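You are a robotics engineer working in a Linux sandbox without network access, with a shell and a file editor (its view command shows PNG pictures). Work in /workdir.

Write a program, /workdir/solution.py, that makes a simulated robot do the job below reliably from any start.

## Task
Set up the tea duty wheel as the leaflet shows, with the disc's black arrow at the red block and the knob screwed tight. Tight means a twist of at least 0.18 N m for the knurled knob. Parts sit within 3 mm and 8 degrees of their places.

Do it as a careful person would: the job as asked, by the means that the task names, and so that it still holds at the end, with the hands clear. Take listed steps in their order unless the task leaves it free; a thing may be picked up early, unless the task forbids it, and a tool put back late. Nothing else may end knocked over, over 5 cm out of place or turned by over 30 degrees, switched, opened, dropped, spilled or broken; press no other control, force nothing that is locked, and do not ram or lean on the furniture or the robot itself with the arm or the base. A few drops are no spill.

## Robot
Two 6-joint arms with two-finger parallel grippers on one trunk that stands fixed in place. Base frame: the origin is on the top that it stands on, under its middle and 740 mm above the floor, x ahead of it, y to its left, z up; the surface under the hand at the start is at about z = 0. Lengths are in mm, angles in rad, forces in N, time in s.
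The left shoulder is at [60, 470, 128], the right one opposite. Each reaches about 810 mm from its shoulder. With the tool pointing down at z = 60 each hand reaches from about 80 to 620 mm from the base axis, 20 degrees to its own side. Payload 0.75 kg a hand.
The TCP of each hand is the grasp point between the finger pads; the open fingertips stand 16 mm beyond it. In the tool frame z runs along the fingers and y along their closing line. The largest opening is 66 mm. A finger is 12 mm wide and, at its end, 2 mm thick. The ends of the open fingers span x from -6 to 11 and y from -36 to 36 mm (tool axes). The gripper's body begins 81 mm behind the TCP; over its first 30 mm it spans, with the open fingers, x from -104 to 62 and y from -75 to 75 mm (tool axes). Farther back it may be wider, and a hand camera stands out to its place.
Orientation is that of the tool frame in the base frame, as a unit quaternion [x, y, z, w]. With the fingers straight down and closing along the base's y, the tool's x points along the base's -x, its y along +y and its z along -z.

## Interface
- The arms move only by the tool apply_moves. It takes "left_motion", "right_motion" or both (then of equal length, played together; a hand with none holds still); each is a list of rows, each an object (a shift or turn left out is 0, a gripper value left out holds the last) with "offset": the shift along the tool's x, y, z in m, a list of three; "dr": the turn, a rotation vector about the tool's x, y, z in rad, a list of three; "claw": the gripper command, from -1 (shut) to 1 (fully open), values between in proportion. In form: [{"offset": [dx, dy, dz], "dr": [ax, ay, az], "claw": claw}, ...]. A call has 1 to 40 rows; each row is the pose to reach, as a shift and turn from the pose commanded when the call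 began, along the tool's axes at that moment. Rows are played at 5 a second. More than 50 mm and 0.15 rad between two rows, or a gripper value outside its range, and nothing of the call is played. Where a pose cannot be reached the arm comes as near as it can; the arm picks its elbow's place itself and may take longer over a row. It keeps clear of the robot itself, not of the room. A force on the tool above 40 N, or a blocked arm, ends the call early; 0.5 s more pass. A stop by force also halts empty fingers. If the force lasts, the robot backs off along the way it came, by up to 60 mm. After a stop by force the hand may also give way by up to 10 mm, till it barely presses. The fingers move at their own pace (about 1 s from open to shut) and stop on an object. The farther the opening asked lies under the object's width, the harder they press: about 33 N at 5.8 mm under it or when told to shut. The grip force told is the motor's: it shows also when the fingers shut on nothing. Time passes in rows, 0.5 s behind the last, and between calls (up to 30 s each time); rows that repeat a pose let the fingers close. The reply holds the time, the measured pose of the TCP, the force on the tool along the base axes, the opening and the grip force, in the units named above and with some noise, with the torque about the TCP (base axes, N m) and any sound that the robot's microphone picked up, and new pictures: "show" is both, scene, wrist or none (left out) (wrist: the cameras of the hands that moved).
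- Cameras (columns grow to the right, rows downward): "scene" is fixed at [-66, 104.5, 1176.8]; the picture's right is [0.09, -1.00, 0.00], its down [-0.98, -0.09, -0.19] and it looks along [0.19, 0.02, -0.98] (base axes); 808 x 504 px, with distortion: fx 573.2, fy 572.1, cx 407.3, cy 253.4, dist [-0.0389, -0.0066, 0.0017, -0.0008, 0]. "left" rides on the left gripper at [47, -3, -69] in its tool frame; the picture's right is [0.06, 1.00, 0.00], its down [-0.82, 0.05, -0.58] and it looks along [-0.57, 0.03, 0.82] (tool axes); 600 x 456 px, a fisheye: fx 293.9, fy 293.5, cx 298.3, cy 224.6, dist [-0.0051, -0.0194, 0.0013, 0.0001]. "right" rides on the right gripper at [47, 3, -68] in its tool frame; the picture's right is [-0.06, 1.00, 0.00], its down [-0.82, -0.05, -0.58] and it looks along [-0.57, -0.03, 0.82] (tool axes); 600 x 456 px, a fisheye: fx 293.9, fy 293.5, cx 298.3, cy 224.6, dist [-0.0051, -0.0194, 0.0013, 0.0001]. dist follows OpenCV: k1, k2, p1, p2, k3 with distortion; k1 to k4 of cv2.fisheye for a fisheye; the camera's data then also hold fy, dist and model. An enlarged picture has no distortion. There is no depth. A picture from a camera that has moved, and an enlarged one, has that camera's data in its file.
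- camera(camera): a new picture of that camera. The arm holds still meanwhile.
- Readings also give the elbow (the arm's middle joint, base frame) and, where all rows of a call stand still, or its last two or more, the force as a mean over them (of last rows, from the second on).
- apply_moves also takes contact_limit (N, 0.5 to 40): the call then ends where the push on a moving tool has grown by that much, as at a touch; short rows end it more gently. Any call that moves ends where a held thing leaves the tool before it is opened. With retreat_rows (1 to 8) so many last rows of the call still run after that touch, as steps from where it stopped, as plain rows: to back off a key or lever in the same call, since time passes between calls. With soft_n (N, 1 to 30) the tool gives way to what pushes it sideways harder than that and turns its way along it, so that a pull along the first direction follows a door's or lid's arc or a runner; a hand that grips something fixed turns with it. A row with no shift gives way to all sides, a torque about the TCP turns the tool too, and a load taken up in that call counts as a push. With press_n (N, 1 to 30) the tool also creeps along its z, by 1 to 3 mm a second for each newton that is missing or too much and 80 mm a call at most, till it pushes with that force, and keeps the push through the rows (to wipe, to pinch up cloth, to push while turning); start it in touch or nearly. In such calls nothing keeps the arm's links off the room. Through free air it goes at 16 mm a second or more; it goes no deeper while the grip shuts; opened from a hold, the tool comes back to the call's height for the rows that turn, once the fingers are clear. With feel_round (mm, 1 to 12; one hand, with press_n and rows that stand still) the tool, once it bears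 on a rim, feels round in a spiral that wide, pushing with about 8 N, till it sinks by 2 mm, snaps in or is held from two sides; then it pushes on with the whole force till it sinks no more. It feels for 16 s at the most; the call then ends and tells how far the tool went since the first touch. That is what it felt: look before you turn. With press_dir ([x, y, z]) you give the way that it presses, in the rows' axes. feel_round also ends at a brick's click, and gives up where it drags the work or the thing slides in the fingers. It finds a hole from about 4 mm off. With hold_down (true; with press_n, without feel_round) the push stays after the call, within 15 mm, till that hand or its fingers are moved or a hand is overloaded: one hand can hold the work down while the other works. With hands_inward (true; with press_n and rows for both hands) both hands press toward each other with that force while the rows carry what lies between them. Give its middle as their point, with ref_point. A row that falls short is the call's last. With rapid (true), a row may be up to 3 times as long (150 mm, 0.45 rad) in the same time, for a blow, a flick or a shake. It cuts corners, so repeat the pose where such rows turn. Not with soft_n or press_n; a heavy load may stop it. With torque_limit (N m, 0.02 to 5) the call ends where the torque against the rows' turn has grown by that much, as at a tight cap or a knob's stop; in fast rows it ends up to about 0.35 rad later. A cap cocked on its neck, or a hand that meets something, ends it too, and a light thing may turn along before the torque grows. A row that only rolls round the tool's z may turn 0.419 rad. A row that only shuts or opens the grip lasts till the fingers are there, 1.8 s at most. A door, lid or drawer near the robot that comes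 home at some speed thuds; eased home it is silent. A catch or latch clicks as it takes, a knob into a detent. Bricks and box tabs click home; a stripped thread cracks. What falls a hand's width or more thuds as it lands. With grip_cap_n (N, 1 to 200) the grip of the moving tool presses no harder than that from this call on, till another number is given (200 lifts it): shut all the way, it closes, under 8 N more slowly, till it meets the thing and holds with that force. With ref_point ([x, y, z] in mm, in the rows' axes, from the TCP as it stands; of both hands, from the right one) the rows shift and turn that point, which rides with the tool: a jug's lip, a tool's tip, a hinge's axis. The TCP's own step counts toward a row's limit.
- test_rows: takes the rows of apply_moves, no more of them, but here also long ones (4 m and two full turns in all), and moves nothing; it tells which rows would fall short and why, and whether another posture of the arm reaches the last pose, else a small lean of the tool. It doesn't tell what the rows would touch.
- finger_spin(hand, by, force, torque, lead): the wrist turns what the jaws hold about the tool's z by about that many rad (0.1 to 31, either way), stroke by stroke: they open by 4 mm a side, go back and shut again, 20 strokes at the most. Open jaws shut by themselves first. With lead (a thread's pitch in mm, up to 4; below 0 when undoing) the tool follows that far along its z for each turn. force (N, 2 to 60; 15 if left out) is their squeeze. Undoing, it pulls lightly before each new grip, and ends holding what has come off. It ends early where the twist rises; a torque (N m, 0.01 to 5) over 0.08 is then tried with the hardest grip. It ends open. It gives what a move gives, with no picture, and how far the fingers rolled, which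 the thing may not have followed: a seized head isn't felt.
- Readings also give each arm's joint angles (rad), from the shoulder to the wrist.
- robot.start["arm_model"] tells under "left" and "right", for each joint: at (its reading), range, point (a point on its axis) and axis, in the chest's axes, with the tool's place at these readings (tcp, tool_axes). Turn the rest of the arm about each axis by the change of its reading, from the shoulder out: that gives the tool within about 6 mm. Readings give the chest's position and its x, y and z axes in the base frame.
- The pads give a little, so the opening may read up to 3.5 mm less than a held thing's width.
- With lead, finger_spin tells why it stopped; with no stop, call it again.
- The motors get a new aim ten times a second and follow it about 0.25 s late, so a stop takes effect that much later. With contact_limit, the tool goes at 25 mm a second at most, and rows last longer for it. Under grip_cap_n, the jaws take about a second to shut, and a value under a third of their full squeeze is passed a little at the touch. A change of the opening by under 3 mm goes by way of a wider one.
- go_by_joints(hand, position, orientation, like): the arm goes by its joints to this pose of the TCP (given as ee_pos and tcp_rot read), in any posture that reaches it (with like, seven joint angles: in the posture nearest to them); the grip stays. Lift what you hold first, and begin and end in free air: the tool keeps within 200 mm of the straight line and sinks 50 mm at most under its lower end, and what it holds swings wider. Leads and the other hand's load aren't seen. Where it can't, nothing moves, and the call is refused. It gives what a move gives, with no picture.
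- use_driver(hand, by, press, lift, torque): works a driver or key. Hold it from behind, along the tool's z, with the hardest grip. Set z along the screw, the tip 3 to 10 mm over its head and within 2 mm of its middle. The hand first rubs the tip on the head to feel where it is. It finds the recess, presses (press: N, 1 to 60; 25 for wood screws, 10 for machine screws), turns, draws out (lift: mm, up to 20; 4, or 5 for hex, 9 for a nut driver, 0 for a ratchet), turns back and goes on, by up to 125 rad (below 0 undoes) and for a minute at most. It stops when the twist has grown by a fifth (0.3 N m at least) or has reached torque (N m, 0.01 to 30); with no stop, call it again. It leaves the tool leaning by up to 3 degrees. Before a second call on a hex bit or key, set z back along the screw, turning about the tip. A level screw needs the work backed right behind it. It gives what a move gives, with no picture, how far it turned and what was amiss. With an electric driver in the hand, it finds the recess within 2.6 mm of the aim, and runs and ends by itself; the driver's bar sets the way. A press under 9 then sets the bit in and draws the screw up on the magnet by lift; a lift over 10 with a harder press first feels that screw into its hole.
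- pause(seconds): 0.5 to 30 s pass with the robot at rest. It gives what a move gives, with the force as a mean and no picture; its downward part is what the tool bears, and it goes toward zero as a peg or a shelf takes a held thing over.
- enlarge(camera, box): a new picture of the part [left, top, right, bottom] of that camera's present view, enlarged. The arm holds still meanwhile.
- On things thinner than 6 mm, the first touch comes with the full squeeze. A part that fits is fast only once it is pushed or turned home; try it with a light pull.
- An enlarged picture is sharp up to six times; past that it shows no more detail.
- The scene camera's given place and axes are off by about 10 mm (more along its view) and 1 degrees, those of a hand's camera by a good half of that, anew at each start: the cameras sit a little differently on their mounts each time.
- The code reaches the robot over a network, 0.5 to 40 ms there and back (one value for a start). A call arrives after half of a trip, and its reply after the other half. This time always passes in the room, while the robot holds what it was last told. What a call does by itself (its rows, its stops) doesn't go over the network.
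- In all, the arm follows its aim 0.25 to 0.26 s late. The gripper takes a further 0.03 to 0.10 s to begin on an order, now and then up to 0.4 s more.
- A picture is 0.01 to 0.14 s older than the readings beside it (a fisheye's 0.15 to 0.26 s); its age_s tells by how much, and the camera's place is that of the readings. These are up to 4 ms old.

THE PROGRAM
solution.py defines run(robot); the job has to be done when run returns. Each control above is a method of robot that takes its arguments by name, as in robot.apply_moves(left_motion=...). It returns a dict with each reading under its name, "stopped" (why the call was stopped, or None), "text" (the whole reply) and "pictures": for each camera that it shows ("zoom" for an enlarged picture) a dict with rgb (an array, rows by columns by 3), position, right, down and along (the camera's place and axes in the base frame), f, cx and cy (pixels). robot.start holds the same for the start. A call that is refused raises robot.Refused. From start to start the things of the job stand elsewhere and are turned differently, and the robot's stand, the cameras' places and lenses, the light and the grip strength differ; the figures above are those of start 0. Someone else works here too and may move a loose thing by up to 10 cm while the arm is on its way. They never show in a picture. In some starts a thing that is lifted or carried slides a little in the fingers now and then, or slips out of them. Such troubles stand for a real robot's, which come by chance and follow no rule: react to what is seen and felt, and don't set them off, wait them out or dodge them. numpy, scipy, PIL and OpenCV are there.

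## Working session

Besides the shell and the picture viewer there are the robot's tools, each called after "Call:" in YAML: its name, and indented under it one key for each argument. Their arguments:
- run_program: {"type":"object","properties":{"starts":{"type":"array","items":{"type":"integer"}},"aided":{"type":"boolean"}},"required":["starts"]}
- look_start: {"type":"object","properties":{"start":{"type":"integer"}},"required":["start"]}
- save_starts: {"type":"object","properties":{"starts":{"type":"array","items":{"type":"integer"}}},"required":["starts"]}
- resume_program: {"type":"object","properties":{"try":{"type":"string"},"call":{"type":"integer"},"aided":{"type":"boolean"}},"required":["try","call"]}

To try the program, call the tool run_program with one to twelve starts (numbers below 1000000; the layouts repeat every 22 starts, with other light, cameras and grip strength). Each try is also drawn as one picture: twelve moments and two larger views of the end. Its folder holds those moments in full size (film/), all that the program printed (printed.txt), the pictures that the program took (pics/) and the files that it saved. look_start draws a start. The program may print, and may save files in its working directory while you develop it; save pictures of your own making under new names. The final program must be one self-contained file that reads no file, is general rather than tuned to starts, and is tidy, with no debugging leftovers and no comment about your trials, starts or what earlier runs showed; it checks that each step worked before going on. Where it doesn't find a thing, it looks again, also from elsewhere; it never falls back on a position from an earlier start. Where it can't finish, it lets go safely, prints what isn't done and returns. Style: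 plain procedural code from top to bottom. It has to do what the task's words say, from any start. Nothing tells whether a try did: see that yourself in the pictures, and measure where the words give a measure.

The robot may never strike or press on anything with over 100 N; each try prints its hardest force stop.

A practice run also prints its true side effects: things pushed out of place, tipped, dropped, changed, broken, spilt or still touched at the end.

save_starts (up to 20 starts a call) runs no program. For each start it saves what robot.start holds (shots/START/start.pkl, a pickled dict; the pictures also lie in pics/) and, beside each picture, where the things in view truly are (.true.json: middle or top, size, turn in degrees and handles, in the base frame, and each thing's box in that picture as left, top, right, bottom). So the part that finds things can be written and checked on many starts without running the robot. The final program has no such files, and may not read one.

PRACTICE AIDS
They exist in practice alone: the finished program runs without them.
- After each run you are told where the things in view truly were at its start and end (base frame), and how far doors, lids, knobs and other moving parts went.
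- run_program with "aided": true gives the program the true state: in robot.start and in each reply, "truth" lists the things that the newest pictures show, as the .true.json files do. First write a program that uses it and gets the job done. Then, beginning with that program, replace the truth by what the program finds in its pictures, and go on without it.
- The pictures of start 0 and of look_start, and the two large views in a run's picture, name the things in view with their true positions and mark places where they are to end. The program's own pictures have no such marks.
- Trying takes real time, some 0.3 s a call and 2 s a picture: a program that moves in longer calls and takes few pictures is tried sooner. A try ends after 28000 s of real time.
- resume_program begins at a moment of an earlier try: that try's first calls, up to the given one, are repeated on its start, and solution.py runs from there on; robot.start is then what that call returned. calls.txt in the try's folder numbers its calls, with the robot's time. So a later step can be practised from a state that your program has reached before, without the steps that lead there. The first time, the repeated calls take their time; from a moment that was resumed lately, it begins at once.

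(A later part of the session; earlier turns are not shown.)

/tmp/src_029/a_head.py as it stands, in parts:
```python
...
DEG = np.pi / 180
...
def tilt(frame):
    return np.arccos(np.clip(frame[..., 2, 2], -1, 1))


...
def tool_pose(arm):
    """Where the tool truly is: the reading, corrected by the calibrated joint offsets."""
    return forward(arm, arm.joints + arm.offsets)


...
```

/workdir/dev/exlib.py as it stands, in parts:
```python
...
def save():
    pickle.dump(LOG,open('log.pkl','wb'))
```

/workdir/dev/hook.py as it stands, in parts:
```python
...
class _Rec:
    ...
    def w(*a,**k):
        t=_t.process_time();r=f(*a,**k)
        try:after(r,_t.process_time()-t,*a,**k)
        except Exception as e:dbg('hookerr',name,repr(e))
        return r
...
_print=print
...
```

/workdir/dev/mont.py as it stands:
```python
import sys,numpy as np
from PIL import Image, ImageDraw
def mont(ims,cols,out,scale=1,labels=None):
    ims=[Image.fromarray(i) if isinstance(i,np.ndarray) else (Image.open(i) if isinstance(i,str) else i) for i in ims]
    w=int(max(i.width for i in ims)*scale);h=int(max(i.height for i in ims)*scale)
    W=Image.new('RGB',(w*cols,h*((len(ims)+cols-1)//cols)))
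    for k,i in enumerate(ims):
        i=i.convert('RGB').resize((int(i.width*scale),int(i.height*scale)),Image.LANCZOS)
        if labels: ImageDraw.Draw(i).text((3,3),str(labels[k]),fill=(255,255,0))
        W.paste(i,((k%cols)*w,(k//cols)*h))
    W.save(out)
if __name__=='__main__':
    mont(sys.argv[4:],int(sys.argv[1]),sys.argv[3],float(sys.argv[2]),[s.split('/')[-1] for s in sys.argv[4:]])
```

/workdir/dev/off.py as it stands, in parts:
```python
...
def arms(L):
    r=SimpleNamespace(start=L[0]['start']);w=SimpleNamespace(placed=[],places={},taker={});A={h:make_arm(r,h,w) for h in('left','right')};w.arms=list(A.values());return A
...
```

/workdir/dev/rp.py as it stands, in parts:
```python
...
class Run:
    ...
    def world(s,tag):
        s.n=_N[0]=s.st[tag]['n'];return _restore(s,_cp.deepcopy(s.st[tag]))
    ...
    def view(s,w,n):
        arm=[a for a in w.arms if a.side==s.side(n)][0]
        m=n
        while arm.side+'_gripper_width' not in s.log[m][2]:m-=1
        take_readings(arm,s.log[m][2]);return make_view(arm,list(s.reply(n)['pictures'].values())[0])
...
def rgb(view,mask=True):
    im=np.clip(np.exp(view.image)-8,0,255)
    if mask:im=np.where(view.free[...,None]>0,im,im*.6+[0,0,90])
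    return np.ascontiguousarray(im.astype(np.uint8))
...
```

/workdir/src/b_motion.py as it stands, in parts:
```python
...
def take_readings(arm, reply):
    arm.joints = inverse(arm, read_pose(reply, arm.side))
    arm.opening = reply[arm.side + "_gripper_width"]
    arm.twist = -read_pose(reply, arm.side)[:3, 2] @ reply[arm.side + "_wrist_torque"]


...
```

```bash
cd /workdir; cat > /tmp/t.py <<'E'
exec(open('/workdir/dev/rp.py').read());_F[0]=None
R=Run('032_start150');w=R.world('washer');arm=w.arms[0]
for n in range(975,1100):
    nm,k,r=R.log[n]
    if 'right_ee_pos' in r: take_readings(arm,r)
    if r.get('truth'):
        T={t['name'].split()[-1]:t for t in r['truth']}
        tp=tool_pose(arm)
        _print(n,nm,'tool',tp[:3,3],'tilt',round(180-tilt(tp)/DEG,1),[(k,T[k].get('centre'),T[k].get('yaw'),T[k].get('size')) for k in ('base','knob') if k in T])
_print(R.log[986][2]['truth'][:3])
ims=[rgb(R.view(w,n),False) for n in (979,986,993,1000,1007,1014,1021,1028)]
Image.fromarray(np.vstack([np.hstack([cv2.resize(i,(400,400)) for i in ims[k:k+4]]) for k in (0,4)])).save('/tmp/a.png')
E
./py /tmp/t.py
```

```text
975 test_rows tool [212.82  18.85 136.85] tilt 0.3 [('base', [215.0, 20.0, 43.0], -90.0, [210.0, 210.0, 65.0]), ('knob', [36.0, -267.0, 38.0], -29.0, [26.0, 25.0, 17.0])]
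976 apply_moves tool [217.68  59.79 129.39] tilt 0.6 [('base', [215.0, 20.0, 43.0], -90.0, [210.0, 210.0, 65.0]), ('knob', [221.0, 61.0, 117.0], -51.0, [26.0, 25.0, 17.0])]
977 apply_moves tool [217.78  60.08 129.69] tilt 0.6 [('base', [215.0, 20.0, 43.0], -90.0, [210.0, 210.0, 65.0]), ('knob', [221.0, 62.0, 117.0], -51.0, [26.0, 25.0, 17.0])]
978 pause tool [217.78  60.18 129.69] tilt 0.6 [('base', [215.0, 20.0, 43.0], -90.0, [210.0, 210.0, 65.0]), ('knob', [221.0, 62.0, 117.0], -51.0, [26.0, 25.0, 17.0])]
979 enlarge tool [217.78  60.18 129.69] tilt 0.6 [('base', [215.0, 20.0, 43.0], -90.0, [210.0, 210.0, 65.0]), ('knob', [221.0, 62.0, 117.0], -51.0, [26.0, 25.0, 17.0])]
980 pause tool [217.87  60.18 129.69] tilt 0.6 [('base', [215.0, 20.0, 43.0], -90.0, [210.0, 210.0, 65.0]), ('knob', [221.0, 62.0, 117.0], -51.0, [26.0, 25.0, 17.0])]
981 camera tool [217.87  60.18 129.69] tilt 0.6 [('base', [215.0, 20.0, 43.0], -90.0, [210.0, 210.0, 65.0]), ('knob', [221.0, 62.0, 117.0], -51.0, [26.0, 25.0, 17.0])]
982 test_rows tool [217.87  60.18 129.69] tilt 0.6 [('base', [215.0, 20.0, 43.0], -90.0, [210.0, 210.0, 65.0]), ('knob', [221.0, 62.0, 117.0], -51.0, [26.0, 25.0, 17.0])]
983 apply_moves tool [209.55  19.21 129.89] tilt 0.7 [('base', [215.0, 20.0, 43.0], -90.0, [210.0, 210.0, 65.0]), ('knob', [213.0, 20.0, 117.0], -51.0, [26.0, 25.0, 17.0])]
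984 apply_moves tool [210.17  18.76 112.2 ] tilt 0.7 [('base', [215.0, 20.0, 43.0], -90.0, [210.0, 210.0, 65.0]), ('knob', [214.0, 20.0, 100.0], -52.0, [26.0, 25.0, 17.0])]
985 pause tool [210.27  18.66 111.92] tilt 0.8 [('base', [215.0, 20.0, 43.0], -90.0, [210.0, 210.0, 65.0]), ('knob', [214.0, 20.0, 99.0], -52.0, [26.0, 25.0, 17.0])]
986 enlarge tool [210.27  18.66 111.92] tilt 0.8 [('base', [215.0, 20.0, 43.0], -90.0, [210.0, 210.0, 65.0]), ('knob', [214.0, 20.0, 99.0], -52.0, [26.0, 25.0, 17.0])]
987 apply_moves tool [211.89  18.68 104.13] tilt 3.4 [('base', [215.0, 20.0, 43.0], -90.0, [210.0, 210.0, 65.0]), ('knob', [215.0, 19.0, 92.0], -52.0, [26.0, 25.0, 17.0])]
988 apply_moves tool [213.21  19.43  98.31] tilt 3.1 [('base', [215.0, 20.0, 43.0], -90.0, [210.0, 210.0, 65.0]), ('knob', [216.0, 20.0, 86.0], -52.0, [26.0, 25.0, 17.0])]
989 apply_moves tool [212.01  19.4   91.3 ] tilt 3.1 [('base', [215.0, 20.0, 43.0], -90.0, [210.0, 210.0, 65.0]), ('knob', [215.0, 20.0, 79.0], -53.0, [26.0, 25.0, 17.0])]
990 apply_moves tool [212.01  19.5   91.17] tilt 2.9 [('base', [215.0, 20.0, 43.0], -90.0, [210.0, 210.0, 65.0]), ('knob', [215.0, 20.0, 79.0], -53.0, [26.0, 25.0, 17.0])]
991 apply_moves tool [212.57  17.96 105.94] tilt 3.6 [('base', [214.0, 16.0, 43.0], -89.0, [210.0, 210.0, 65.0]), ('knob', [216.0, 19.0, 93.0], -53.0, [26.0, 25.0, 17.0])]
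992 pause tool [212.66  18.36 106.63] tilt 3.5 [('base', [214.0, 16.0, 43.0], -89.0, [210.0, 210.0, 65.0]), ('knob', [216.0, 19.0, 94.0], -53.0, [26.0, 25.0, 17.0])]
993 enlarge tool [212.66  18.36 106.63] tilt 3.5 [('base', [214.0, 16.0, 43.0], -89.0, [210.0, 210.0, 65.0]), ('knob', [216.0, 19.0, 94.0], -53.0, [26.0, 25.0, 17.0])]
994 apply_moves tool [212.73  17.96 104.65] tilt 4.1 [('base', [214.0, 16.0, 43.0], -89.0, [210.0, 210.0, 65.0]), ('knob', [215.0, 18.0, 92.0], -53.0, [26.0, 25.0, 17.0])]
995 apply_moves tool [213.55  17.02  97.78] tilt 4.2 [('base', [214.0, 16.0, 43.0], -89.0, [210.0, 210.0, 65.0]), ('knob', [216.0, 18.0, 85.0], -53.0, [26.0, 25.0, 17.0])]
996 apply_moves tool [213.85  18.53  95.76] tilt 4.1 [('base', [214.0, 16.0, 43.0], -89.0, [210.0, 210.0, 65.0]), ('knob', [217.0, 19.0, 84.0], -53.0, [26.0, 25.0, 17.0])]
997 apply_moves tool [214.44  20.24  94.5 ] tilt 3.5 [('base', [214.0, 16.0, 43.0], -89.0, [210.0, 210.0, 65.0]), ('knob', [217.0, 20.0, 83.0], -53.0, [26.0, 25.0, 17.0])]
998 apply_moves tool [214.23  19.61 109.01] tilt 4.4 [('base', [214.0, 16.0, 43.0], -89.0, [210.0, 210.0, 65.0]), ('knob', [217.0, 20.0, 97.0], -53.0, [26.0, 25.0, 17.0])]
999 pause tool [214.23  19.81 109.11] tilt 4.4 [('base', [214.0, 16.0, 43.0], -89.0, [210.0, 210.0, 65.0]), ('knob', [217.0, 20.0, 97.0], -53.0, [26.0, 25.0, 17.0])]
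1000 enlarge tool [214.23  19.81 109.11] tilt 4.4 [('base', [214.0, 16.0, 43.0], -89.0, [210.0, 210.0, 65.0]), ('knob', [217.0, 20.0, 97.0], -53.0, [26.0, 25.0, 17.0])]
1001 apply_moves tool [213.36  16.37 103.06] tilt 5.0 [('base', [214.0, 16.0, 43.0], -89.0, [210.0, 210.0, 65.0]), ('knob', [217.0, 18.0, 91.0], -53.0, [26.0, 25.0, 17.0])]
1002 apply_moves tool [213.06  17.09 102.23] tilt 5.3 [('base', [214.0, 16.0, 43.0], -89.0, [210.0, 210.0, 65.0]), ('knob', [217.0, 19.0, 90.0], -53.0, [26.0, 25.0, 17.0])]
1003 apply_moves tool [212.92  19.97  94.65] tilt 5.9 [('base', [214.0, 16.0, 43.0], -89.0, [210.0, 210.0, 65.0]), ('knob', [216.0, 21.0, 83.0], -54.0, [26.0, 25.0, 17.0])]
1004 apply_moves tool [213.71  20.79  93.2 ] tilt 6.3 [('base', [214.0, 16.0, 43.0], -89.0, [210.0, 210.0, 65.0]), ('knob', [217.0, 22.0, 82.0], -55.0, [26.0, 25.0, 17.0])]
1005 apply_moves tool [212.55  16.84 107.16] tilt 4.9 [('base', [214.0, 16.0, 43.0], -89.0, [210.0, 210.0, 65.0]), ('knob', [216.0, 18.0, 96.0], -54.0, [26.0, 25.0, 17.0])]
1006 pause tool [212.55  16.93 107.66] tilt 4.9 [('base', [214.0, 16.0, 43.0], -89.0, [210.0, 210.0, 65.0]), ('knob', [216.0, 18.0, 96.0], -54.0, [26.0, 25.0, 17.0])]
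1007 enlarge tool [212.55  16.93 107.66] tilt 4.9 [('base', [214.0, 16.0, 43.0], -89.0, [210.0, 210.0, 65.0]), ('knob', [216.0, 18.0, 96.0], -54.0, [26.0, 25.0, 17.0])]
1008 apply_moves tool [213.01  15.67  99.27] tilt 21.7 [('base', [214.0, 16.0, 43.0], -89.0, [210.0, 210.0, 65.0]), ('knob', [217.0, 20.0, 88.0], -56.0, [26.0, 25.0, 17.0])]
1009 apply_moves tool [211.98  16.04  96.9 ] tilt 22.3 [('base', [214.0, 16.0, 43.0], -89.0, [210.0, 210.0, 65.0]), ('knob', [216.0, 20.0, 86.0], -56.0, [26.0, 25.0, 17.0])]
1010 apply_moves tool [211.8   17.52  94.61] tilt 23.1 [('base', [214.0, 16.0, 43.0], -89.0, [210.0, 210.0, 65.0]), ('knob', [215.0, 22.0, 84.0], -56.0, [26.0, 25.0, 17.0])]
1011 apply_moves tool [211.92  18.64  94.28] tilt 23.5 [('base', [214.0, 16.0, 43.0], -89.0, [210.0, 210.0, 65.0]), ('knob', [216.0, 23.0, 84.0], -57.0, [26.0, 25.0, 17.0])]
1012 apply_moves tool [210.81  15.55 105.81] tilt 22.3 [('base', [214.0, 16.0, 43.0], -89.0, [210.0, 210.0, 65.0]), ('knob', [215.0, 20.0, 95.0], -57.0, [26.0, 25.0, 17.0])]
1013 pause tool [210.82  15.65 106.31] tilt 22.4 [('base', [214.0, 16.0, 43.0], -89.0, [210.0, 210.0, 65.0]), ('knob', [215.0, 20.0, 96.0], -57.0, [26.0, 25.0, 17.0])]
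1014 enlarge tool [210.82  15.65 106.31] tilt 22.4 [('base', [214.0, 16.0, 43.0], -89.0, [210.0, 210.0, 65.0]), ('knob', [215.0, 20.0, 96.0], -57.0, [26.0, 25.0, 17.0])]
1015 apply_moves tool [210.3   14.75 102.9 ] tilt 27.0 [('base', [214.0, 16.0, 43.0], -89.0, [210.0, 210.0, 65.0]), ('knob', [214.0, 20.0, 92.0], -57.0, [26.0, 25.0, 17.0])]
1016 apply_moves tool [209.72  15.53  99.93] tilt 27.6 [('base', [214.0, 16.0, 43.0], -89.0, [210.0, 210.0, 65.0]), ('knob', [214.0, 20.0, 89.0], -57.0, [26.0, 25.0, 17.0])]
1017 apply_moves tool [210.73  16.81  93.89] tilt 28.0 [('base', [214.0, 16.0, 43.0], -89.0, [210.0, 210.0, 65.0]), ('knob', [215.0, 22.0, 84.0], -58.0, [26.0, 25.0, 17.0])]
1018 apply_moves tool [211.44  18.36  93.34] tilt 28.6 [('base', [214.0, 16.0, 43.0], -89.0, [210.0, 210.0, 65.0]), ('knob', [215.0, 23.0, 83.0], -60.0, [26.0, 25.0, 17.0])]
1019 apply_moves tool [208.82  15.13 104.71] tilt 26.9 [('base', [214.0, 16.0, 43.0], -89.0, [210.0, 210.0, 65.0]), ('knob', [213.0, 20.0, 94.0], -60.0, [26.0, 25.0, 17.0])]
1020 pause tool [208.9   15.33 105.2 ] tilt 27.0 [('base', [214.0, 16.0, 43.0], -89.0, [210.0, 210.0, 65.0]), ('knob', [213.0, 20.0, 95.0], -60.0, [26.0, 25.0, 17.0])]
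1021 enlarge tool [208.9   15.33 105.2 ] tilt 27.0 [('base', [214.0, 16.0, 43.0], -89.0, [210.0, 210.0, 65.0]), ('knob', [213.0, 20.0, 95.0], -60.0, [26.0, 25.0, 17.0])]
1022 apply_moves tool [208.82  12.22 100.15] tilt 36.2 [('base', [214.0, 16.0, 43.0], -89.0, [210.0, 210.0, 65.0]), ('knob', [213.0, 18.0, 90.0], -61.0, [26.0, 25.0, 17.0])]
1023 apply_moves tool [209.71  11.48  97.91] tilt 36.7 [('base', [214.0, 16.0, 43.0], -89.0, [210.0, 210.0, 65.0]), ('knob', [214.0, 18.0, 88.0], -61.0, [26.0, 25.0, 17.0])]
1024 apply_moves tool [210.19  12.67  93.26] tilt 37.2 [('base', [214.0, 16.0, 43.0], -89.0, [210.0, 210.0, 65.0]), ('knob', [214.0, 19.0, 84.0], -61.0, [26.0, 25.0, 17.0])]
1025 apply_moves tool [211.21  13.75  92.1 ] tilt 37.8 [('base', [214.0, 16.0, 43.0], -89.0, [210.0, 210.0, 65.0]), ('knob', [215.0, 20.0, 83.0], -65.0, [26.0, 25.0, 17.0])]
1026 apply_moves tool [208.26  10.09 104.44] tilt 36.3 [('base', [214.0, 16.0, 43.0], -89.0, [210.0, 210.0, 65.0]), ('knob', [212.0, 16.0, 95.0], -65.0, [26.0, 25.0, 17.0])]
1027 pause tool [208.23  10.3  104.93] tilt 36.3 [('base', [214.0, 16.0, 43.0], -89.0, [210.0, 210.0, 65.0]), ('knob', [212.0, 16.0, 96.0], -65.0, [26.0, 25.0, 17.0])]
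1028 enlarge tool [208.23  10.3  104.93] tilt 36.3 [('base', [214.0, 16.0, 43.0], -89.0, [210.0, 210.0, 65.0]), ('knob', [212.0, 16.0, 96.0], -65.0, [26.0, 25.0, 17.0])]
1029 apply_moves tool [210.94  11.21  99.53] tilt 41.7 [('base', [214.0, 16.0, 43.0], -89.0, [210.0, 210.0, 65.0]), ('knob', [215.0, 18.0, 91.0], -65.0, [26.0, 25.0, 17.0])]
1030 apply_moves tool [211.74  11.24  96.5 ] tilt 42.1 [('base', [214.0, 16.0, 43.0], -89.0, [210.0, 210.0, 65.0]), ('knob', [215.0, 18.0, 88.0], -65.0, [26.0, 25.0, 17.0])]
1031 apply_moves tool [211.88  11.06  91.55] tilt 42.6 [('base', [214.0, 16.0, 43.0], -89.0, [210.0, 210.0, 65.0]), ('knob', [215.0, 18.0, 83.0], -66.0, [26.0, 25.0, 17.0])]
1032 apply_moves tool [212.06  10.98  91.24] tilt 42.7 [('base', [215.0, 16.0, 43.0], -89.0, [210.0, 210.0, 65.0]), ('knob', [215.0, 18.0, 83.0], -66.0, [26.0, 25.0, 17.0])]
1033 apply_moves tool [212.22   9.81 104.62] tilt 41.7 [('base', [215.0, 16.0, 43.0], -89.0, [210.0, 210.0, 65.0]), ('knob', [216.0, 16.0, 96.0], -67.0, [26.0, 25.0, 17.0])]
1034 pause tool [212.33   9.9  105.13] tilt 41.7 [('base', [215.0, 16.0, 43.0], -89.0, [210.0, 210.0, 65.0]), ('knob', [216.0, 16.0, 96.0], -67.0, [26.0, 25.0, 17.0])]
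1035 enlarge tool [212.33   9.9  105.13] tilt 41.7 [('base', [215.0, 16.0, 43.0], -89.0, [210.0, 210.0, 65.0]), ('knob', [216.0, 16.0, 96.0], -67.0, [26.0, 25.0, 17.0])]
1036 apply_moves tool [213.4   12.91 103.65] tilt 45.0 [('base', [215.0, 16.0, 43.0], -89.0, [210.0, 210.0, 65.0]), ('knob', [217.0, 21.0, 96.0], -66.0, [26.0, 25.0, 17.0])]
1037 apply_moves tool [214.58  11.14  95.62] tilt 44.8 [('base', [215.0, 16.0, 43.0], -89.0, [210.0, 210.0, 65.0]), ('knob', [218.0, 19.0, 88.0], -67.0, [26.0, 25.0, 17.0])]
1038 apply_moves tool [215.14  13.13  91.55] tilt 45.5 [('base', [215.0, 16.0, 43.0], -89.0, [210.0, 210.0, 65.0]), ('knob', [218.0, 21.0, 84.0], -66.0, [26.0, 25.0, 17.0])]
1039 apply_moves tool [215.75  14.61  90.86] tilt 46.1 [('base', [215.0, 16.0, 43.0], -89.0, [210.0, 210.0, 65.0]), ('knob', [219.0, 23.0, 84.0], -67.0, [26.0, 25.0, 17.0])]
1040 apply_moves tool [212.92  11.09 102.2 ] tilt 44.4 [('base', [215.0, 16.0, 43.0], -89.0, [210.0, 210.0, 65.0]), ('knob', [216.0, 18.0, 94.0], -67.0, [26.0, 25.0, 17.0])]
1041 pause tool [212.94  11.28 102.7 ] tilt 44.4 [('base', [215.0, 16.0, 43.0], -89.0, [210.0, 210.0, 65.0]), ('knob', [216.0, 19.0, 95.0], -67.0, [26.0, 25.0, 17.0])]
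1042 enlarge tool [212.94  11.28 102.7 ] tilt 44.4 [('base', [215.0, 16.0, 43.0], -89.0, [210.0, 210.0, 65.0]), ('knob', [216.0, 19.0, 95.0], -67.0, [26.0, 25.0, 17.0])]
1043 apply_moves tool [215.05  13.41 101.69] tilt 46.7 [('base', [215.0, 16.0, 43.0], -89.0, [210.0, 210.0, 65.0]), ('knob', [218.0, 22.0, 94.0], -67.0, [26.0, 25.0, 17.0])]
1044 apply_moves tool [214.68  14.13  95.54] tilt 46.9 [('base', [215.0, 16.0, 43.0], -89.0, [210.0, 210.0, 65.0]), ('knob', [217.0, 22.0, 89.0], -67.0, [26.0, 25.0, 17.0])]
1045 apply_moves tool [215.19  14.85  90.17] tilt 47.3 [('base', [215.0, 16.0, 43.0], -89.0, [210.0, 210.0, 65.0]), ('knob', [217.0, 24.0, 84.0], -67.0, [26.0, 25.0, 17.0])]
1046 apply_moves tool [215.99  15.84  89.62] tilt 47.8 [('base', [215.0, 16.0, 43.0], -89.0, [210.0, 210.0, 65.0]), ('knob', [218.0, 25.0, 84.0], -67.0, [26.0, 25.0, 17.0])]
1047 apply_moves tool [212.46  13.08 101.28] tilt 46.3 [('base', [215.0, 16.0, 43.0], -89.0, [210.0, 210.0, 65.0]), ('knob', [216.0, 21.0, 94.0], -67.0, [26.0, 25.0, 17.0])]
1048 pause tool [212.58  13.24 101.74] tilt 46.5 [('base', [215.0, 16.0, 43.0], -89.0, [210.0, 210.0, 65.0]), ('knob', [216.0, 21.0, 94.0], -67.0, [26.0, 25.0, 17.0])]
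1049 enlarge tool [212.58  13.24 101.74] tilt 46.5 [('base', [215.0, 16.0, 43.0], -89.0, [210.0, 210.0, 65.0]), ('knob', [216.0, 21.0, 94.0], -67.0, [26.0, 25.0, 17.0])]
1050 apply_moves tool [212.15  13.86 103.67] tilt 56.0 [('base', [215.0, 16.0, 43.0], -89.0, [210.0, 210.0, 65.0]), ('knob', [218.0, 21.0, 96.0], -68.0, [26.0, 25.0, 17.0])]
1051 apply_moves tool [211.51  13.74  94.82] tilt 56.2 [('base', [215.0, 16.0, 43.0], -89.0, [210.0, 210.0, 65.0]), ('knob', [216.0, 22.0, 88.0], -67.0, [26.0, 25.0, 17.0])]
1052 apply_moves tool [211.97  14.72  91.66] tilt 56.9 [('base', [215.0, 16.0, 43.0], -89.0, [210.0, 210.0, 65.0]), ('knob', [217.0, 23.0, 85.0], -67.0, [26.0, 25.0, 17.0])]
1053 apply_moves tool [212.26  16.3   91.53] tilt 57.4 [('base', [215.0, 16.0, 43.0], -89.0, [210.0, 210.0, 65.0]), ('knob', [217.0, 24.0, 85.0], -67.0, [26.0, 25.0, 17.0])]
1054 apply_moves tool [212.59  13.38 102.12] tilt 55.6 [('base', [215.0, 16.0, 43.0], -89.0, [210.0, 210.0, 65.0]), ('knob', [218.0, 21.0, 95.0], -68.0, [26.0, 25.0, 17.0])]
1055 pause tool [212.6   13.57 102.63] tilt 55.6 [('base', [215.0, 16.0, 43.0], -89.0, [210.0, 210.0, 65.0]), ('knob', [218.0, 21.0, 95.0], -68.0, [26.0, 25.0, 17.0])]
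1056 enlarge tool [212.6   13.57 102.63] tilt 55.6 [('base', [215.0, 16.0, 43.0], -89.0, [210.0, 210.0, 65.0]), ('knob', [218.0, 21.0, 95.0], -68.0, [26.0, 25.0, 17.0])]
1057 apply_moves tool [210.99  13.82 102.98] tilt 56.2 [('base', [215.0, 16.0, 43.0], -89.0, [210.0, 210.0, 65.0]), ('knob', [216.0, 22.0, 96.0], -67.0, [26.0, 25.0, 17.0])]
1058 apply_moves tool [210.13  12.78  95.64] tilt 55.9 [('base', [215.0, 16.0, 43.0], -89.0, [210.0, 210.0, 65.0]), ('knob', [215.0, 21.0, 88.0], -68.0, [26.0, 25.0, 17.0])]
1059 apply_moves tool [210.02  14.45  91.57] tilt 56.7 [('base', [215.0, 16.0, 43.0], -89.0, [210.0, 210.0, 65.0]), ('knob', [215.0, 22.0, 85.0], -67.0, [26.0, 25.0, 17.0])]
1060 apply_moves tool [209.97  14.82  91.53] tilt 57.2 [('base', [215.0, 16.0, 43.0], -89.0, [210.0, 210.0, 65.0]), ('knob', [215.0, 23.0, 85.0], -67.0, [26.0, 25.0, 17.0])]
1061 apply_moves tool [208.28  12.19 102.46] tilt 55.2 [('base', [215.0, 16.0, 43.0], -89.0, [210.0, 210.0, 65.0]), ('knob', [213.0, 20.0, 95.0], -68.0, [26.0, 25.0, 17.0])]
1062 pause tool [208.13  12.44 102.84] tilt 55.4 [('base', [215.0, 16.0, 43.0], -89.0, [210.0, 210.0, 65.0]), ('knob', [213.0, 20.0, 95.0], -68.0, [26.0, 25.0, 17.0])]
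1063 enlarge tool [208.13  12.44 102.84] tilt 55.4 [('base', [215.0, 16.0, 43.0], -89.0, [210.0, 210.0, 65.0]), ('knob', [213.0, 20.0, 95.0], -68.0, [26.0, 25.0, 17.0])]
1064 apply_moves tool [207.4   11.29 101.93] tilt 56.2 [('base', [215.0, 16.0, 43.0], -89.0, [210.0, 210.0, 65.0]), ('knob', [213.0, 19.0, 95.0], -67.0, [26.0, 25.0, 17.0])]
1065 apply_moves tool [209.16  11.13  95.92] tilt 56.1 [('base', [215.0, 16.0, 43.0], -89.0, [210.0, 210.0, 65.0]), ('knob', [214.0, 19.0, 89.0], -68.0, [26.0, 25.0, 17.0])]
1066 apply_moves tool [208.94  12.1   91.44] tilt 56.9 [('base', [215.0, 16.0, 43.0], -89.0, [210.0, 210.0, 65.0]), ('knob', [214.0, 20.0, 85.0], -67.0, [26.0, 25.0, 17.0])]
1067 apply_moves tool [209.29  13.09  91.22] tilt 57.3 [('base', [215.0, 16.0, 43.0], -89.0, [210.0, 210.0, 65.0]), ('knob', [214.0, 21.0, 84.0], -68.0, [26.0, 25.0, 17.0])]
1068 apply_moves tool [207.72   9.92 102.8 ] tilt 55.4 [('base', [215.0, 16.0, 43.0], -89.0, [210.0, 210.0, 65.0]), ('knob', [213.0, 18.0, 96.0], -68.0, [26.0, 25.0, 17.0])]
1069 pause tool [207.64  10.15 103.29] tilt 55.5 [('base', [215.0, 16.0, 43.0], -89.0, [210.0, 210.0, 65.0]), ('knob', [213.0, 18.0, 96.0], -68.0, [26.0, 25.0, 17.0])]
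1070 enlarge tool [207.64  10.15 103.29] tilt 55.5 [('base', [215.0, 16.0, 43.0], -89.0, [210.0, 210.0, 65.0]), ('knob', [213.0, 18.0, 96.0], -68.0, [26.0, 25.0, 17.0])]
1071 apply_moves tool [207.41  10.96 101.21] tilt 55.6 [('base', [215.0, 16.0, 43.0], -89.0, [210.0, 210.0, 65.0]), ('knob', [212.0, 19.0, 94.0], -68.0, [26.0, 25.0, 17.0])]
1072 apply_moves tool [208.77  10.2   95.26] tilt 55.5 [('base', [215.0, 16.0, 43.0], -89.0, [210.0, 210.0, 65.0]), ('knob', [214.0, 18.0, 88.0], -68.0, [26.0, 25.0, 17.0])]
1073 apply_moves tool [209.35   9.46  90.29] tilt 56.0 [('base', [215.0, 16.0, 43.0], -89.0, [210.0, 210.0, 65.0]), ('knob', [214.0, 17.0, 83.0], -68.0, [26.0, 25.0, 17.0])]
1074 apply_moves tool [209.91   9.77  89.67] tilt 56.3 [('base', [215.0, 16.0, 43.0], -89.0, [210.0, 210.0, 65.0]), ('knob', [215.0, 17.0, 83.0], -68.0, [26.0, 25.0, 17.0])]
1075 apply_moves tool [210.35   6.99 102.24] tilt 55.0 [('base', [215.0, 16.0, 43.0], -89.0, [210.0, 210.0, 65.0]), ('knob', [216.0, 15.0, 95.0], -69.0, [26.0, 25.0, 17.0])]
1076 pause tool [210.47   7.18 102.74] tilt 55.0 [('base', [215.0, 16.0, 43.0], -89.0, [210.0, 210.0, 65.0]), ('knob', [216.0, 15.0, 96.0], -69.0, [26.0, 25.0, 17.0])]
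1077 enlarge tool [210.47   7.18 102.74] tilt 55.0 [('base', [215.0, 16.0, 43.0], -89.0, [210.0, 210.0, 65.0]), ('knob', [216.0, 15.0, 96.0], -69.0, [26.0, 25.0, 17.0])]
1078 apply_moves tool [211.22   7.63 101.36] tilt 54.8 [('base', [215.0, 16.0, 43.0], -89.0, [210.0, 210.0, 65.0]), ('knob', [216.0, 15.0, 94.0], -68.0, [26.0, 25.0, 17.0])]
1079 apply_moves tool [212.83   7.89  95.25] tilt 54.7 [('base', [215.0, 16.0, 43.0], -89.0, [210.0, 210.0, 65.0]), ('knob', [218.0, 15.0, 88.0], -69.0, [26.0, 25.0, 17.0])]
1080 apply_moves tool [212.9    9.11  90.68] tilt 55.4 [('base', [215.0, 16.0, 43.0], -89.0, [210.0, 210.0, 65.0]), ('knob', [218.0, 17.0, 84.0], -68.0, [26.0, 25.0, 17.0])]
1081 apply_moves tool [213.07   9.91  91.02] tilt 56.1 [('base', [215.0, 16.0, 43.0], -89.0, [210.0, 210.0, 65.0]), ('knob', [218.0, 18.0, 84.0], -68.0, [26.0, 25.0, 17.0])]
1082 apply_moves tool [211.25   7.73 101.45] tilt 54.2 [('base', [215.0, 16.0, 43.0], -89.0, [210.0, 210.0, 65.0]), ('knob', [216.0, 15.0, 94.0], -68.0, [26.0, 25.0, 17.0])]
1083 pause tool [211.39   7.92 101.86] tilt 54.2 [('base', [215.0, 16.0, 43.0], -89.0, [210.0, 210.0, 65.0]), ('knob', [216.0, 15.0, 95.0], -68.0, [26.0, 25.0, 17.0])]
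1084 enlarge tool [211.39   7.92 101.86] tilt 54.2 [('base', [215.0, 16.0, 43.0], -89.0, [210.0, 210.0, 65.0]), ('knob', [216.0, 15.0, 95.0], -68.0, [26.0, 25.0, 17.0])]
1085 apply_moves tool [212.88   9.86 100.59] tilt 54.9 [('base', [215.0, 16.0, 43.0], -89.0, [210.0, 210.0, 65.0]), ('knob', [217.0, 18.0, 94.0], -68.0, [26.0, 25.0, 17.0])]
1086 apply_moves tool [213.7    9.4   96.41] tilt 55.1 [('base', [215.0, 16.0, 43.0], -89.0, [210.0, 210.0, 65.0]), ('knob', [218.0, 17.0, 89.0], -68.0, [26.0, 25.0, 17.0])]
1087 apply_moves tool [214.07  10.93  90.87] tilt 55.8 [('base', [215.0, 16.0, 43.0], -89.0, [210.0, 210.0, 65.0]), ('knob', [219.0, 19.0, 84.0], -68.0, [26.0, 25.0, 17.0])]
1088 apply_moves tool [214.65  11.6   90.72] tilt 56.2 [('base', [215.0, 16.0, 43.0], -89.0, [210.0, 210.0, 65.0]), ('knob', [219.0, 19.0, 84.0], -68.0, [26.0, 25.0, 17.0])]
1089 apply_moves tool [212.33   7.59  99.  ] tilt 54.4 [('base', [215.0, 16.0, 43.0], -89.0, [210.0, 210.0, 65.0]), ('knob', [217.0, 15.0, 92.0], -68.0, [26.0, 25.0, 17.0])]
1090 apply_moves tool [212.68   7.51 108.13] tilt 54.3 [('base', [215.0, 16.0, 43.0], -89.0, [210.0, 210.0, 65.0]), ('knob', [217.0, 15.0, 101.0], -69.0, [26.0, 25.0, 17.0])]
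1091 apply_moves tool [212.03   8.37 109.84] tilt 54.2 [('base', [215.0, 16.0, 43.0], -89.0, [210.0, 210.0, 65.0]), ('knob', [257.0, -5.0, 49.0], -155.0, [26.0, 25.0, 17.0])]
1092 apply_moves tool [209.1   -3.3  118.42] tilt 54.0 [('base', [215.0, 16.0, 43.0], -89.0, [210.0, 210.0, 65.0]), ('knob', [257.0, -5.0, 49.0], -155.0, [26.0, 25.0, 17.0])]
1093 apply_moves tool [208.5   -3.68 117.96] tilt 53.9 [('base', [215.0, 16.0, 43.0], -89.0, [210.0, 210.0, 65.0]), ('knob', [257.0, -5.0, 49.0], -155.0, [26.0, 25.0, 17.0])]
1094 test_rows tool [208.5   -3.68 117.96] tilt 53.9 [('base', [215.0, 16.0, 43.0], -89.0, [210.0, 210.0, 65.0]), ('knob', [257.0, -5.0, 49.0], -155.0, [26.0, 25.0, 17.0])]
1095 apply_moves tool [ 360.68 -266.79  254.  ] tilt 7.2 [('base', [215.0, 16.0, 43.0], -89.0, [210.0, 210.0, 65.0]), ('knob', [257.0, -5.0, 49.0], -155.0, [26.0, 25.0, 17.0])]
1096 apply_moves tool [ 360.78 -266.7   254.1 ] tilt 7.2 [('base', [215.0, 16.0, 43.0], -89.0, [210.0, 210.0, 65.0]), ('knob', [257.0, -5.0, 49.0], -155.0, [26.0, 25.0, 17.0])]
1097 pause tool [ 360.88 -266.6   254.19] tilt 7.1 [('base', [215.0, 16.0, 43.0], -89.0, [210.0, 210.0, 65.0]), ('knob', [257.0, -5.0, 49.0], -155.0, [26.0, 25.0, 17.0])]
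1098 camera tool [ 360.88 -266.6   254.19] tilt 7.1 [('base', [215.0, 16.0, 43.0], -89.0, [210.0, 210.0, 65.0]), ('knob', [257.0, -5.0, 49.0], -155.0, [26.0, 25.0, 17.0])]
1099 test_rows tool [ 360.88 -266.6   254.19] tilt 7.1 [('base', [215.0, 16.0, 43.0], -89.0, [210.0, 210.0, 65.0]), ('knob', [257.0, -5.0, 49.0], -155.0, [26.0, 25.0, 17.0])]
[{'name': 'wheel base', 'centre': [215.0, 20.0, 43.0], 'size': [210.0, 210.0, 65.0], 'yaw': -90.0, 'tilt': 0, 'foot_top_z': [10.0, 75.0]}, {'name': 'red name block', 'centre': [136.0, 20.0, 30.0], 'size': [52.0, 30.0, 25.0], 'yaw': -89.0, 'tilt': 0, 'foot_top_z': [17.0, 42.0]}, {'name': 'yellow name block', 'centre': [176.0, -48.0, 30.0], 'size': [52.0, 30.0, 25.0], 'yaw': -30.0, 'tilt': 0, 'foot_top_z': [17.0, 42.0]}]
```

View /tmp/a.png

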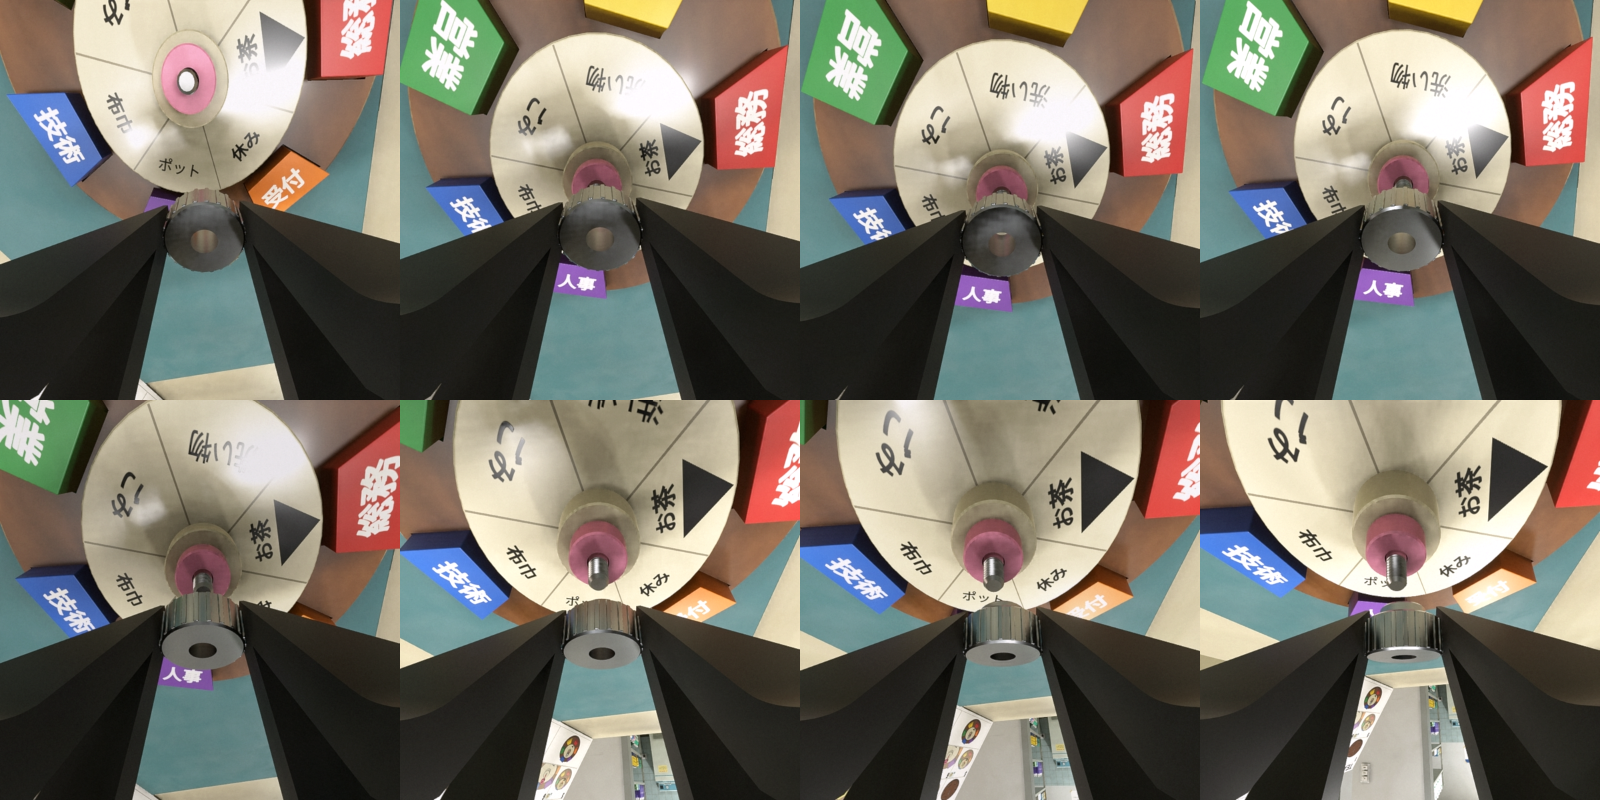

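```bash
cd /workdir; grep -l "left the tool\|slipped out" runs/*/dbg.txt runs/*/printed.txt 2>/dev/null | tr '\n' ' '; echo; grep -h "left the tool\|slipped out" runs/0[012]*/dbg.txt | cut -c1-150 | head; for s in 136 149; do echo == $s; awk '/DROPPED knob/{f=1} f' runs/032_start$s/dbg.txt | grep -v "refit\|touch" | cut -c1-200 | head -14; done; grep -n "DROPPED knob" runs/032_*/dbg.txt | cut -c1-200
```

```text
runs/018_start44/dbg.txt runs/029_start115/dbg.txt runs/029_start123/dbg.txt runs/018_start44/printed.txt runs/029_start115/printed.txt runs/029_start123/printed.txt 
[600] STOPPED apply_moves stopped in row 6 (left hand): the held thing left the tool; the commanded pose is now the measured one
[600] PRINT blue: the left arm stopped: stopped in row 6 (left hand): the held thing left the tool; the commanded pose is now the measured one
[747] STOPPED apply_moves stopped in row 6 (left hand): the held thing left the tool; the commanded pose is now the measured one
[747] PRINT blue: the left arm stopped: stopped in row 6 (left hand): the held thing left the tool; the commanded pose is now the measured one
[825] STOPPED apply_moves stopped in row 6 (left hand): the held thing left the tool; the commanded pose is now the measured one
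[825] PRINT blue: the left arm stopped: stopped in row 6 (left hand): the held thing left the tool; the commanded pose is now the measured one
[905] STOPPED apply_moves stopped in row 6 (left hand): the held thing left the tool; the commanded pose is now the measured one
[905] PRINT blue: the left arm stopped: stopped in row 6 (left hand): the held thing left the tool; the commanded pose is now the measured one
[985] STOPPED apply_moves stopped in row 6 (left hand): the held thing left the tool; the commanded pose is now the measured one
[985] PRINT blue: the left arm stopped: stopped in row 6 (left hand): the held thing left the tool; the commanded pose is now the measured one
== 136
[1024] DROPPED knob from [280.26   5.63 109.49] [([277.0, 8.0, 47.0], -78.0, [26.0, 25.0, 17.0])]
[1024] PRINT knob: injected drop
[1078] survey 16.46 {'disc': [], 'red': [], 'yellow': [], 'green': [], 'blue': [], 'purple': [], 'orange': [], 'washer': [], 'knob': [(538, 308), (540, 236), (536, 446), (536, 378)], 'spacer': []}
[1084] PRINT knob: the left arm finds no way to where it should go
[1090] PRINT knob: the left arm finds no way to where it should go
[1096] PRINT knob: the left arm finds no way to where it should go
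[1102] PRINT knob: the left arm finds no way to where it should go
[1156] survey 16.04 {'disc': [], 'red': [], 'yellow': [], 'green': [], 'blue': [], 'purple': [], 'orange': [], 'washer': [], 'knob': [(538, 300), (534, 508), (540, 238), (536, 408)], 'spacer': []}
[1164] PRINT knob: the left arm finds no way to where it should go
[1170] PRINT knob: the left arm finds no way to where it should go
[1176] PRINT knob: the left arm finds no way to where it should go
[1178] PRINT knob: the left arm finds no way to where it should go
[1179] INSTALLED knob False 47.03
[1179] CHECKPOINT knob
== 149
[1022] DROPPED knob from [  72.2  -136.67   74.33] [([19.0, -139.0, 9.0], 95.0, [26.0, 25.0, 17.0])]
[1022] PRINT knob: injected drop
[1076] survey 16.80 {'disc': [], 'red': [], 'yellow': [], 'green': [], 'blue': [], 'purple': [], 'orange': [], 'washer': [], 'knob': [(24, -140), (116, -372), (136, 390), (160, -416)], 'spacer': []}
[1087] fit_part knob 0.86 154 [  25.59 -140.78    4.76] near [  24. -140.   20.] tilt 0.51 2.83
[1089] plan right knob cost 0.03 w 24.60 holdtilt 0.00 tooltilt 0.51 rest None 1.74
[1098] picked 23.90
[1106]   base [220.65  18.49  25.56] -179.81 0.03 share 0.89 95
[1115]   roll 2.40 False q 2.60 [217.38  19.74  92.  ] 23.90 twist -0.01 [32.7, [0.08, 0.03, -0.03], [-1.0, -1.4, -0.1]] []
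[1117] released
[1117] CHECKPOINT knob_put
[1123]   base [220.27  18.94  25.61] -179.98 0.02 share 0.83 142
[1129]   base [220.49  18.58  25.58] -179.97 0.08 share 0.78 138
[1129] inspect knob None share 0.24 44
[1135]   base [220.75  18.44  25.47] -179.99 0.07 share 0.78 139
runs/032_start134/dbg.txt:233:[989] DROPPED knob from [ 215.27 -142.45   76.83] [([212.0, -142.0, 19.0], 101.0, [26.0, 25.0, 17.0])]
runs/032_start135/dbg.txt:263:[1635] DROPPED knob from [ 250.78 -127.54   78.62] [([247.0, -165.0, 19.0], 79.0, [26.0, 25.0, 17.0])]
runs/032_start136/dbg.txt:308:[1024] DROPPED knob from [280.26   5.63 109.49] [([277.0, 8.0, 47.0], -78.0, [26.0, 25.0, 17.0])]
runs/032_start141/dbg.txt:286:[1339] DROPPED knob from [ 210.94 -251.02   76.24] [([209.0, -251.0, 19.0], 159.0, [26.0, 25.0, 17.0])]
runs/032_start147/dbg.txt:261:[1022] DROPPED knob from [ 142.19 -133.79   75.47] [([164.0, -169.0, 19.0], 30.0, [26.0, 25.0, 17.0])]
runs/032_start149/dbg.txt:238:[1022] DROPPED knob from [  72.2  -136.67   74.33] [([19.0, -139.0, 9.0], 95.0, [26.0, 25.0, 17.0])]
```

```bash
cd /workdir; for s in 115 123; do grep -B6 -A6 "left the tool\|slipped out" runs/029_start$s/dbg.txt | cut -c1-170 | head -40; echo; done; for s in 135 147; do echo == $s; awk '/DROPPED knob/{f=1} f' runs/032_start$s/dbg.txt | grep -v "refit\|touch\|base" | cut -c1-160 | head -8; done
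```

```text
[1034]   roll 0.10 False q -2.41 [211.1   16.2   92.12] 24.10 twist 0.03 [21.2, [-0.2, 0.04, 0.02], [3.2, 8.9, 0.0]] []
[1035]   roll 0.10 False q -2.33 [211.42  16.6   92.52] 24.10 twist 0.22 [21.2, [-0.05, -0.12, 0.21], [3.4, 9.2, -0.1]] []
[1036]   roll 0.10 False q -2.24 [211.5   16.19  92.8 ] 24.10 twist 0.27 [21.4, [0.16, -0.07, 0.28], [1.7, 3.3, -1.6]] []
[1037]   roll 0.10 False q -2.14 [212.41  15.9   92.61] 24.40 twist 0.30 [21.1, [-0.14, -0.03, 0.29], [3.6, 9.9, 1.3]] []
[1038]   roll 0.10 False q -2.03 [213.2   15.68  92.87] 24.80 twist 0.16 [21.0, [-0.1, -0.04, 0.15], [3.1, 7.9, -0.2]] []
[1039]   roll 0.10 False q -1.91 [214.7   15.18  92.77] 24.10 twist 0.08 [20.9, [-0.14, -0.05, 0.07], [3.8, 8.2, 0.1]] []
[1040] STOPPED apply_moves stopped in row 6 (right hand): the held thing left the tool; the commanded pose is now the measured one
[1040] PRINT knob: the right arm stopped: stopped in row 6 (right hand): the held thing left the tool; the commanded pose is now the measured one
[1048]   base [211.36  15.18  25.69] 179.46 0.18 share 0.87 137
[1054]   base [211.09  15.21  25.72] 179.51 0.10 share 0.84 127
[1054] inspect knob [-4.88  0.54  0.    0.35 -0.89  0.69] share 0.82 147
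[1060]   base [211.36  15.3   25.81] 179.52 0.07 share 0.83 115
[1066]   base [211.11  15.47  25.96] 179.27 0.08 share 0.81 110
[1066] inspect disc [-0.15  0.   -1.38  0.22 -0.28 -0.45] share 0.64 163

[1266]   base [211.13  34.42  25.57] 179.36 0.13 share 0.74 98
[1269]   touch [ 0.2   0.44  0.01 -0.    0.02 -3.99]
[1270]   roll 0.10 False q -2.55 [209.39  33.03  93.38] 23.90 twist 0.32 [33.4, [-0.29, 0.08, 0.32], [3.6, 11.4, 1.6]] []
[1271]   roll 0.10 False q -2.43 [208.97  32.24  93.49] 24.20 twist 0.21 [32.3, [0.35, -0.09, 0.22], [-0.4, -2.9, -3.0]] []
[1272]   roll 0.10 False q -2.33 [209.79  32.83  93.69] 24.50 twist 0.19 [33.2, [-0.23, -0.04, 0.18], [3.8, 8.3, 0.6]] []
[1273]   roll 0.10 False q -2.21 [210.97  32.01  93.79] 24.50 twist -0.07 [33.2, [-0.12, 0.04, -0.07], [3.0, 6.5, -0.1]] []
[1274] STOPPED apply_moves stopped in row 5 (right hand): the held thing left the tool; the commanded pose is now the measured one
[1274] PRINT knob: the right wrist stopped: stopped in row 5 (right hand): the held thing left the tool; the commanded pose is now the measured one
[1282] hunt_base 0.77 140 [206.33  30.54  25.97] 176.51 0.91
[1282]   base [206.33  30.54  25.97] 176.51 0.75 share 0.77 140
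[1288] hunt_base 0.87 145 [206.42  29.93  26.19] 176.80 0.76
[1288]   base [206.42  29.93  26.19] 176.80 0.48 share 0.87 145
[1288] inspect knob [ 0.62  0.83  0.    0.42 -0.07  0.63] share 0.94 169
[1294]   base [206.23  29.78  25.99] 176.78 0.08 share 0.91 139

== 135
[1635] DROPPED knob from [ 250.78 -127.54   78.62] [([247.0, -165.0, 19.0], 79.0, [26.0, 25.0, 17.0])]
[1635] PRINT knob: injected drop
[1689] survey 17.92 {'disc': [], 'red': [], 'yellow': [], 'green': [], 'blue': [], 'purple': [], 'orange': [], 'washer': [], 'knob': [(246, -162), (130, 386), (
[1700] fit_part knob 0.71 128 [ 244.15 -165.36   15.64] near [ 246. -162.   20.] tilt 0.75 2.92
[1700] fit_part spacer 0.49 99 [ 245.86 -163.32   20.22] near [ 246. -162.   20.] tilt 25.74 2.65
[1702] plan right knob cost 0.03 w 24.60 holdtilt 0.00 tooltilt 0.75 rest None 2.55
[1710] picked 25.10
[1726]   roll 2.39 False q 2.60 [199.91  26.15  86.74] 25.10 twist 0.00 [20.7, [-0.07, 0.04, 0.0], [-0.8, 2.1, 0.9]] []
== 147
[1022] DROPPED knob from [ 142.19 -133.79   75.47] [([164.0, -169.0, 19.0], 30.0, [26.0, 25.0, 17.0])]
[1022] PRINT knob: injected drop
[1076] survey 15.12 {'disc': [], 'red': [], 'yellow': [], 'green': [], 'blue': [], 'purple': [], 'orange': [], 'washer': [], 'knob': [(166, -164), (160, -418), 
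[1087] fit_part knob 0.75 135 [ 165.19 -167.03   14.39] near [ 166. -164.   20.] tilt 8.45 2.33
[1087] fit_part spacer 0.42 93 [ 165.   -169.65   19.61] near [ 166. -164.   20.] tilt 26.64 2.13
[1088] PRINT knob: the right hand cannot get at it
[1101] fit_part knob 0.74 134 [ 165.74 -166.35   16.7 ] near [ 165.19 -167.03   14.39] tilt 7.83 2.47
[1101] fit_part spacer 0.57 129 [ 164.79 -165.21   20.65] near [ 165.19 -167.03   14.39] tilt 26.59 2.23
```

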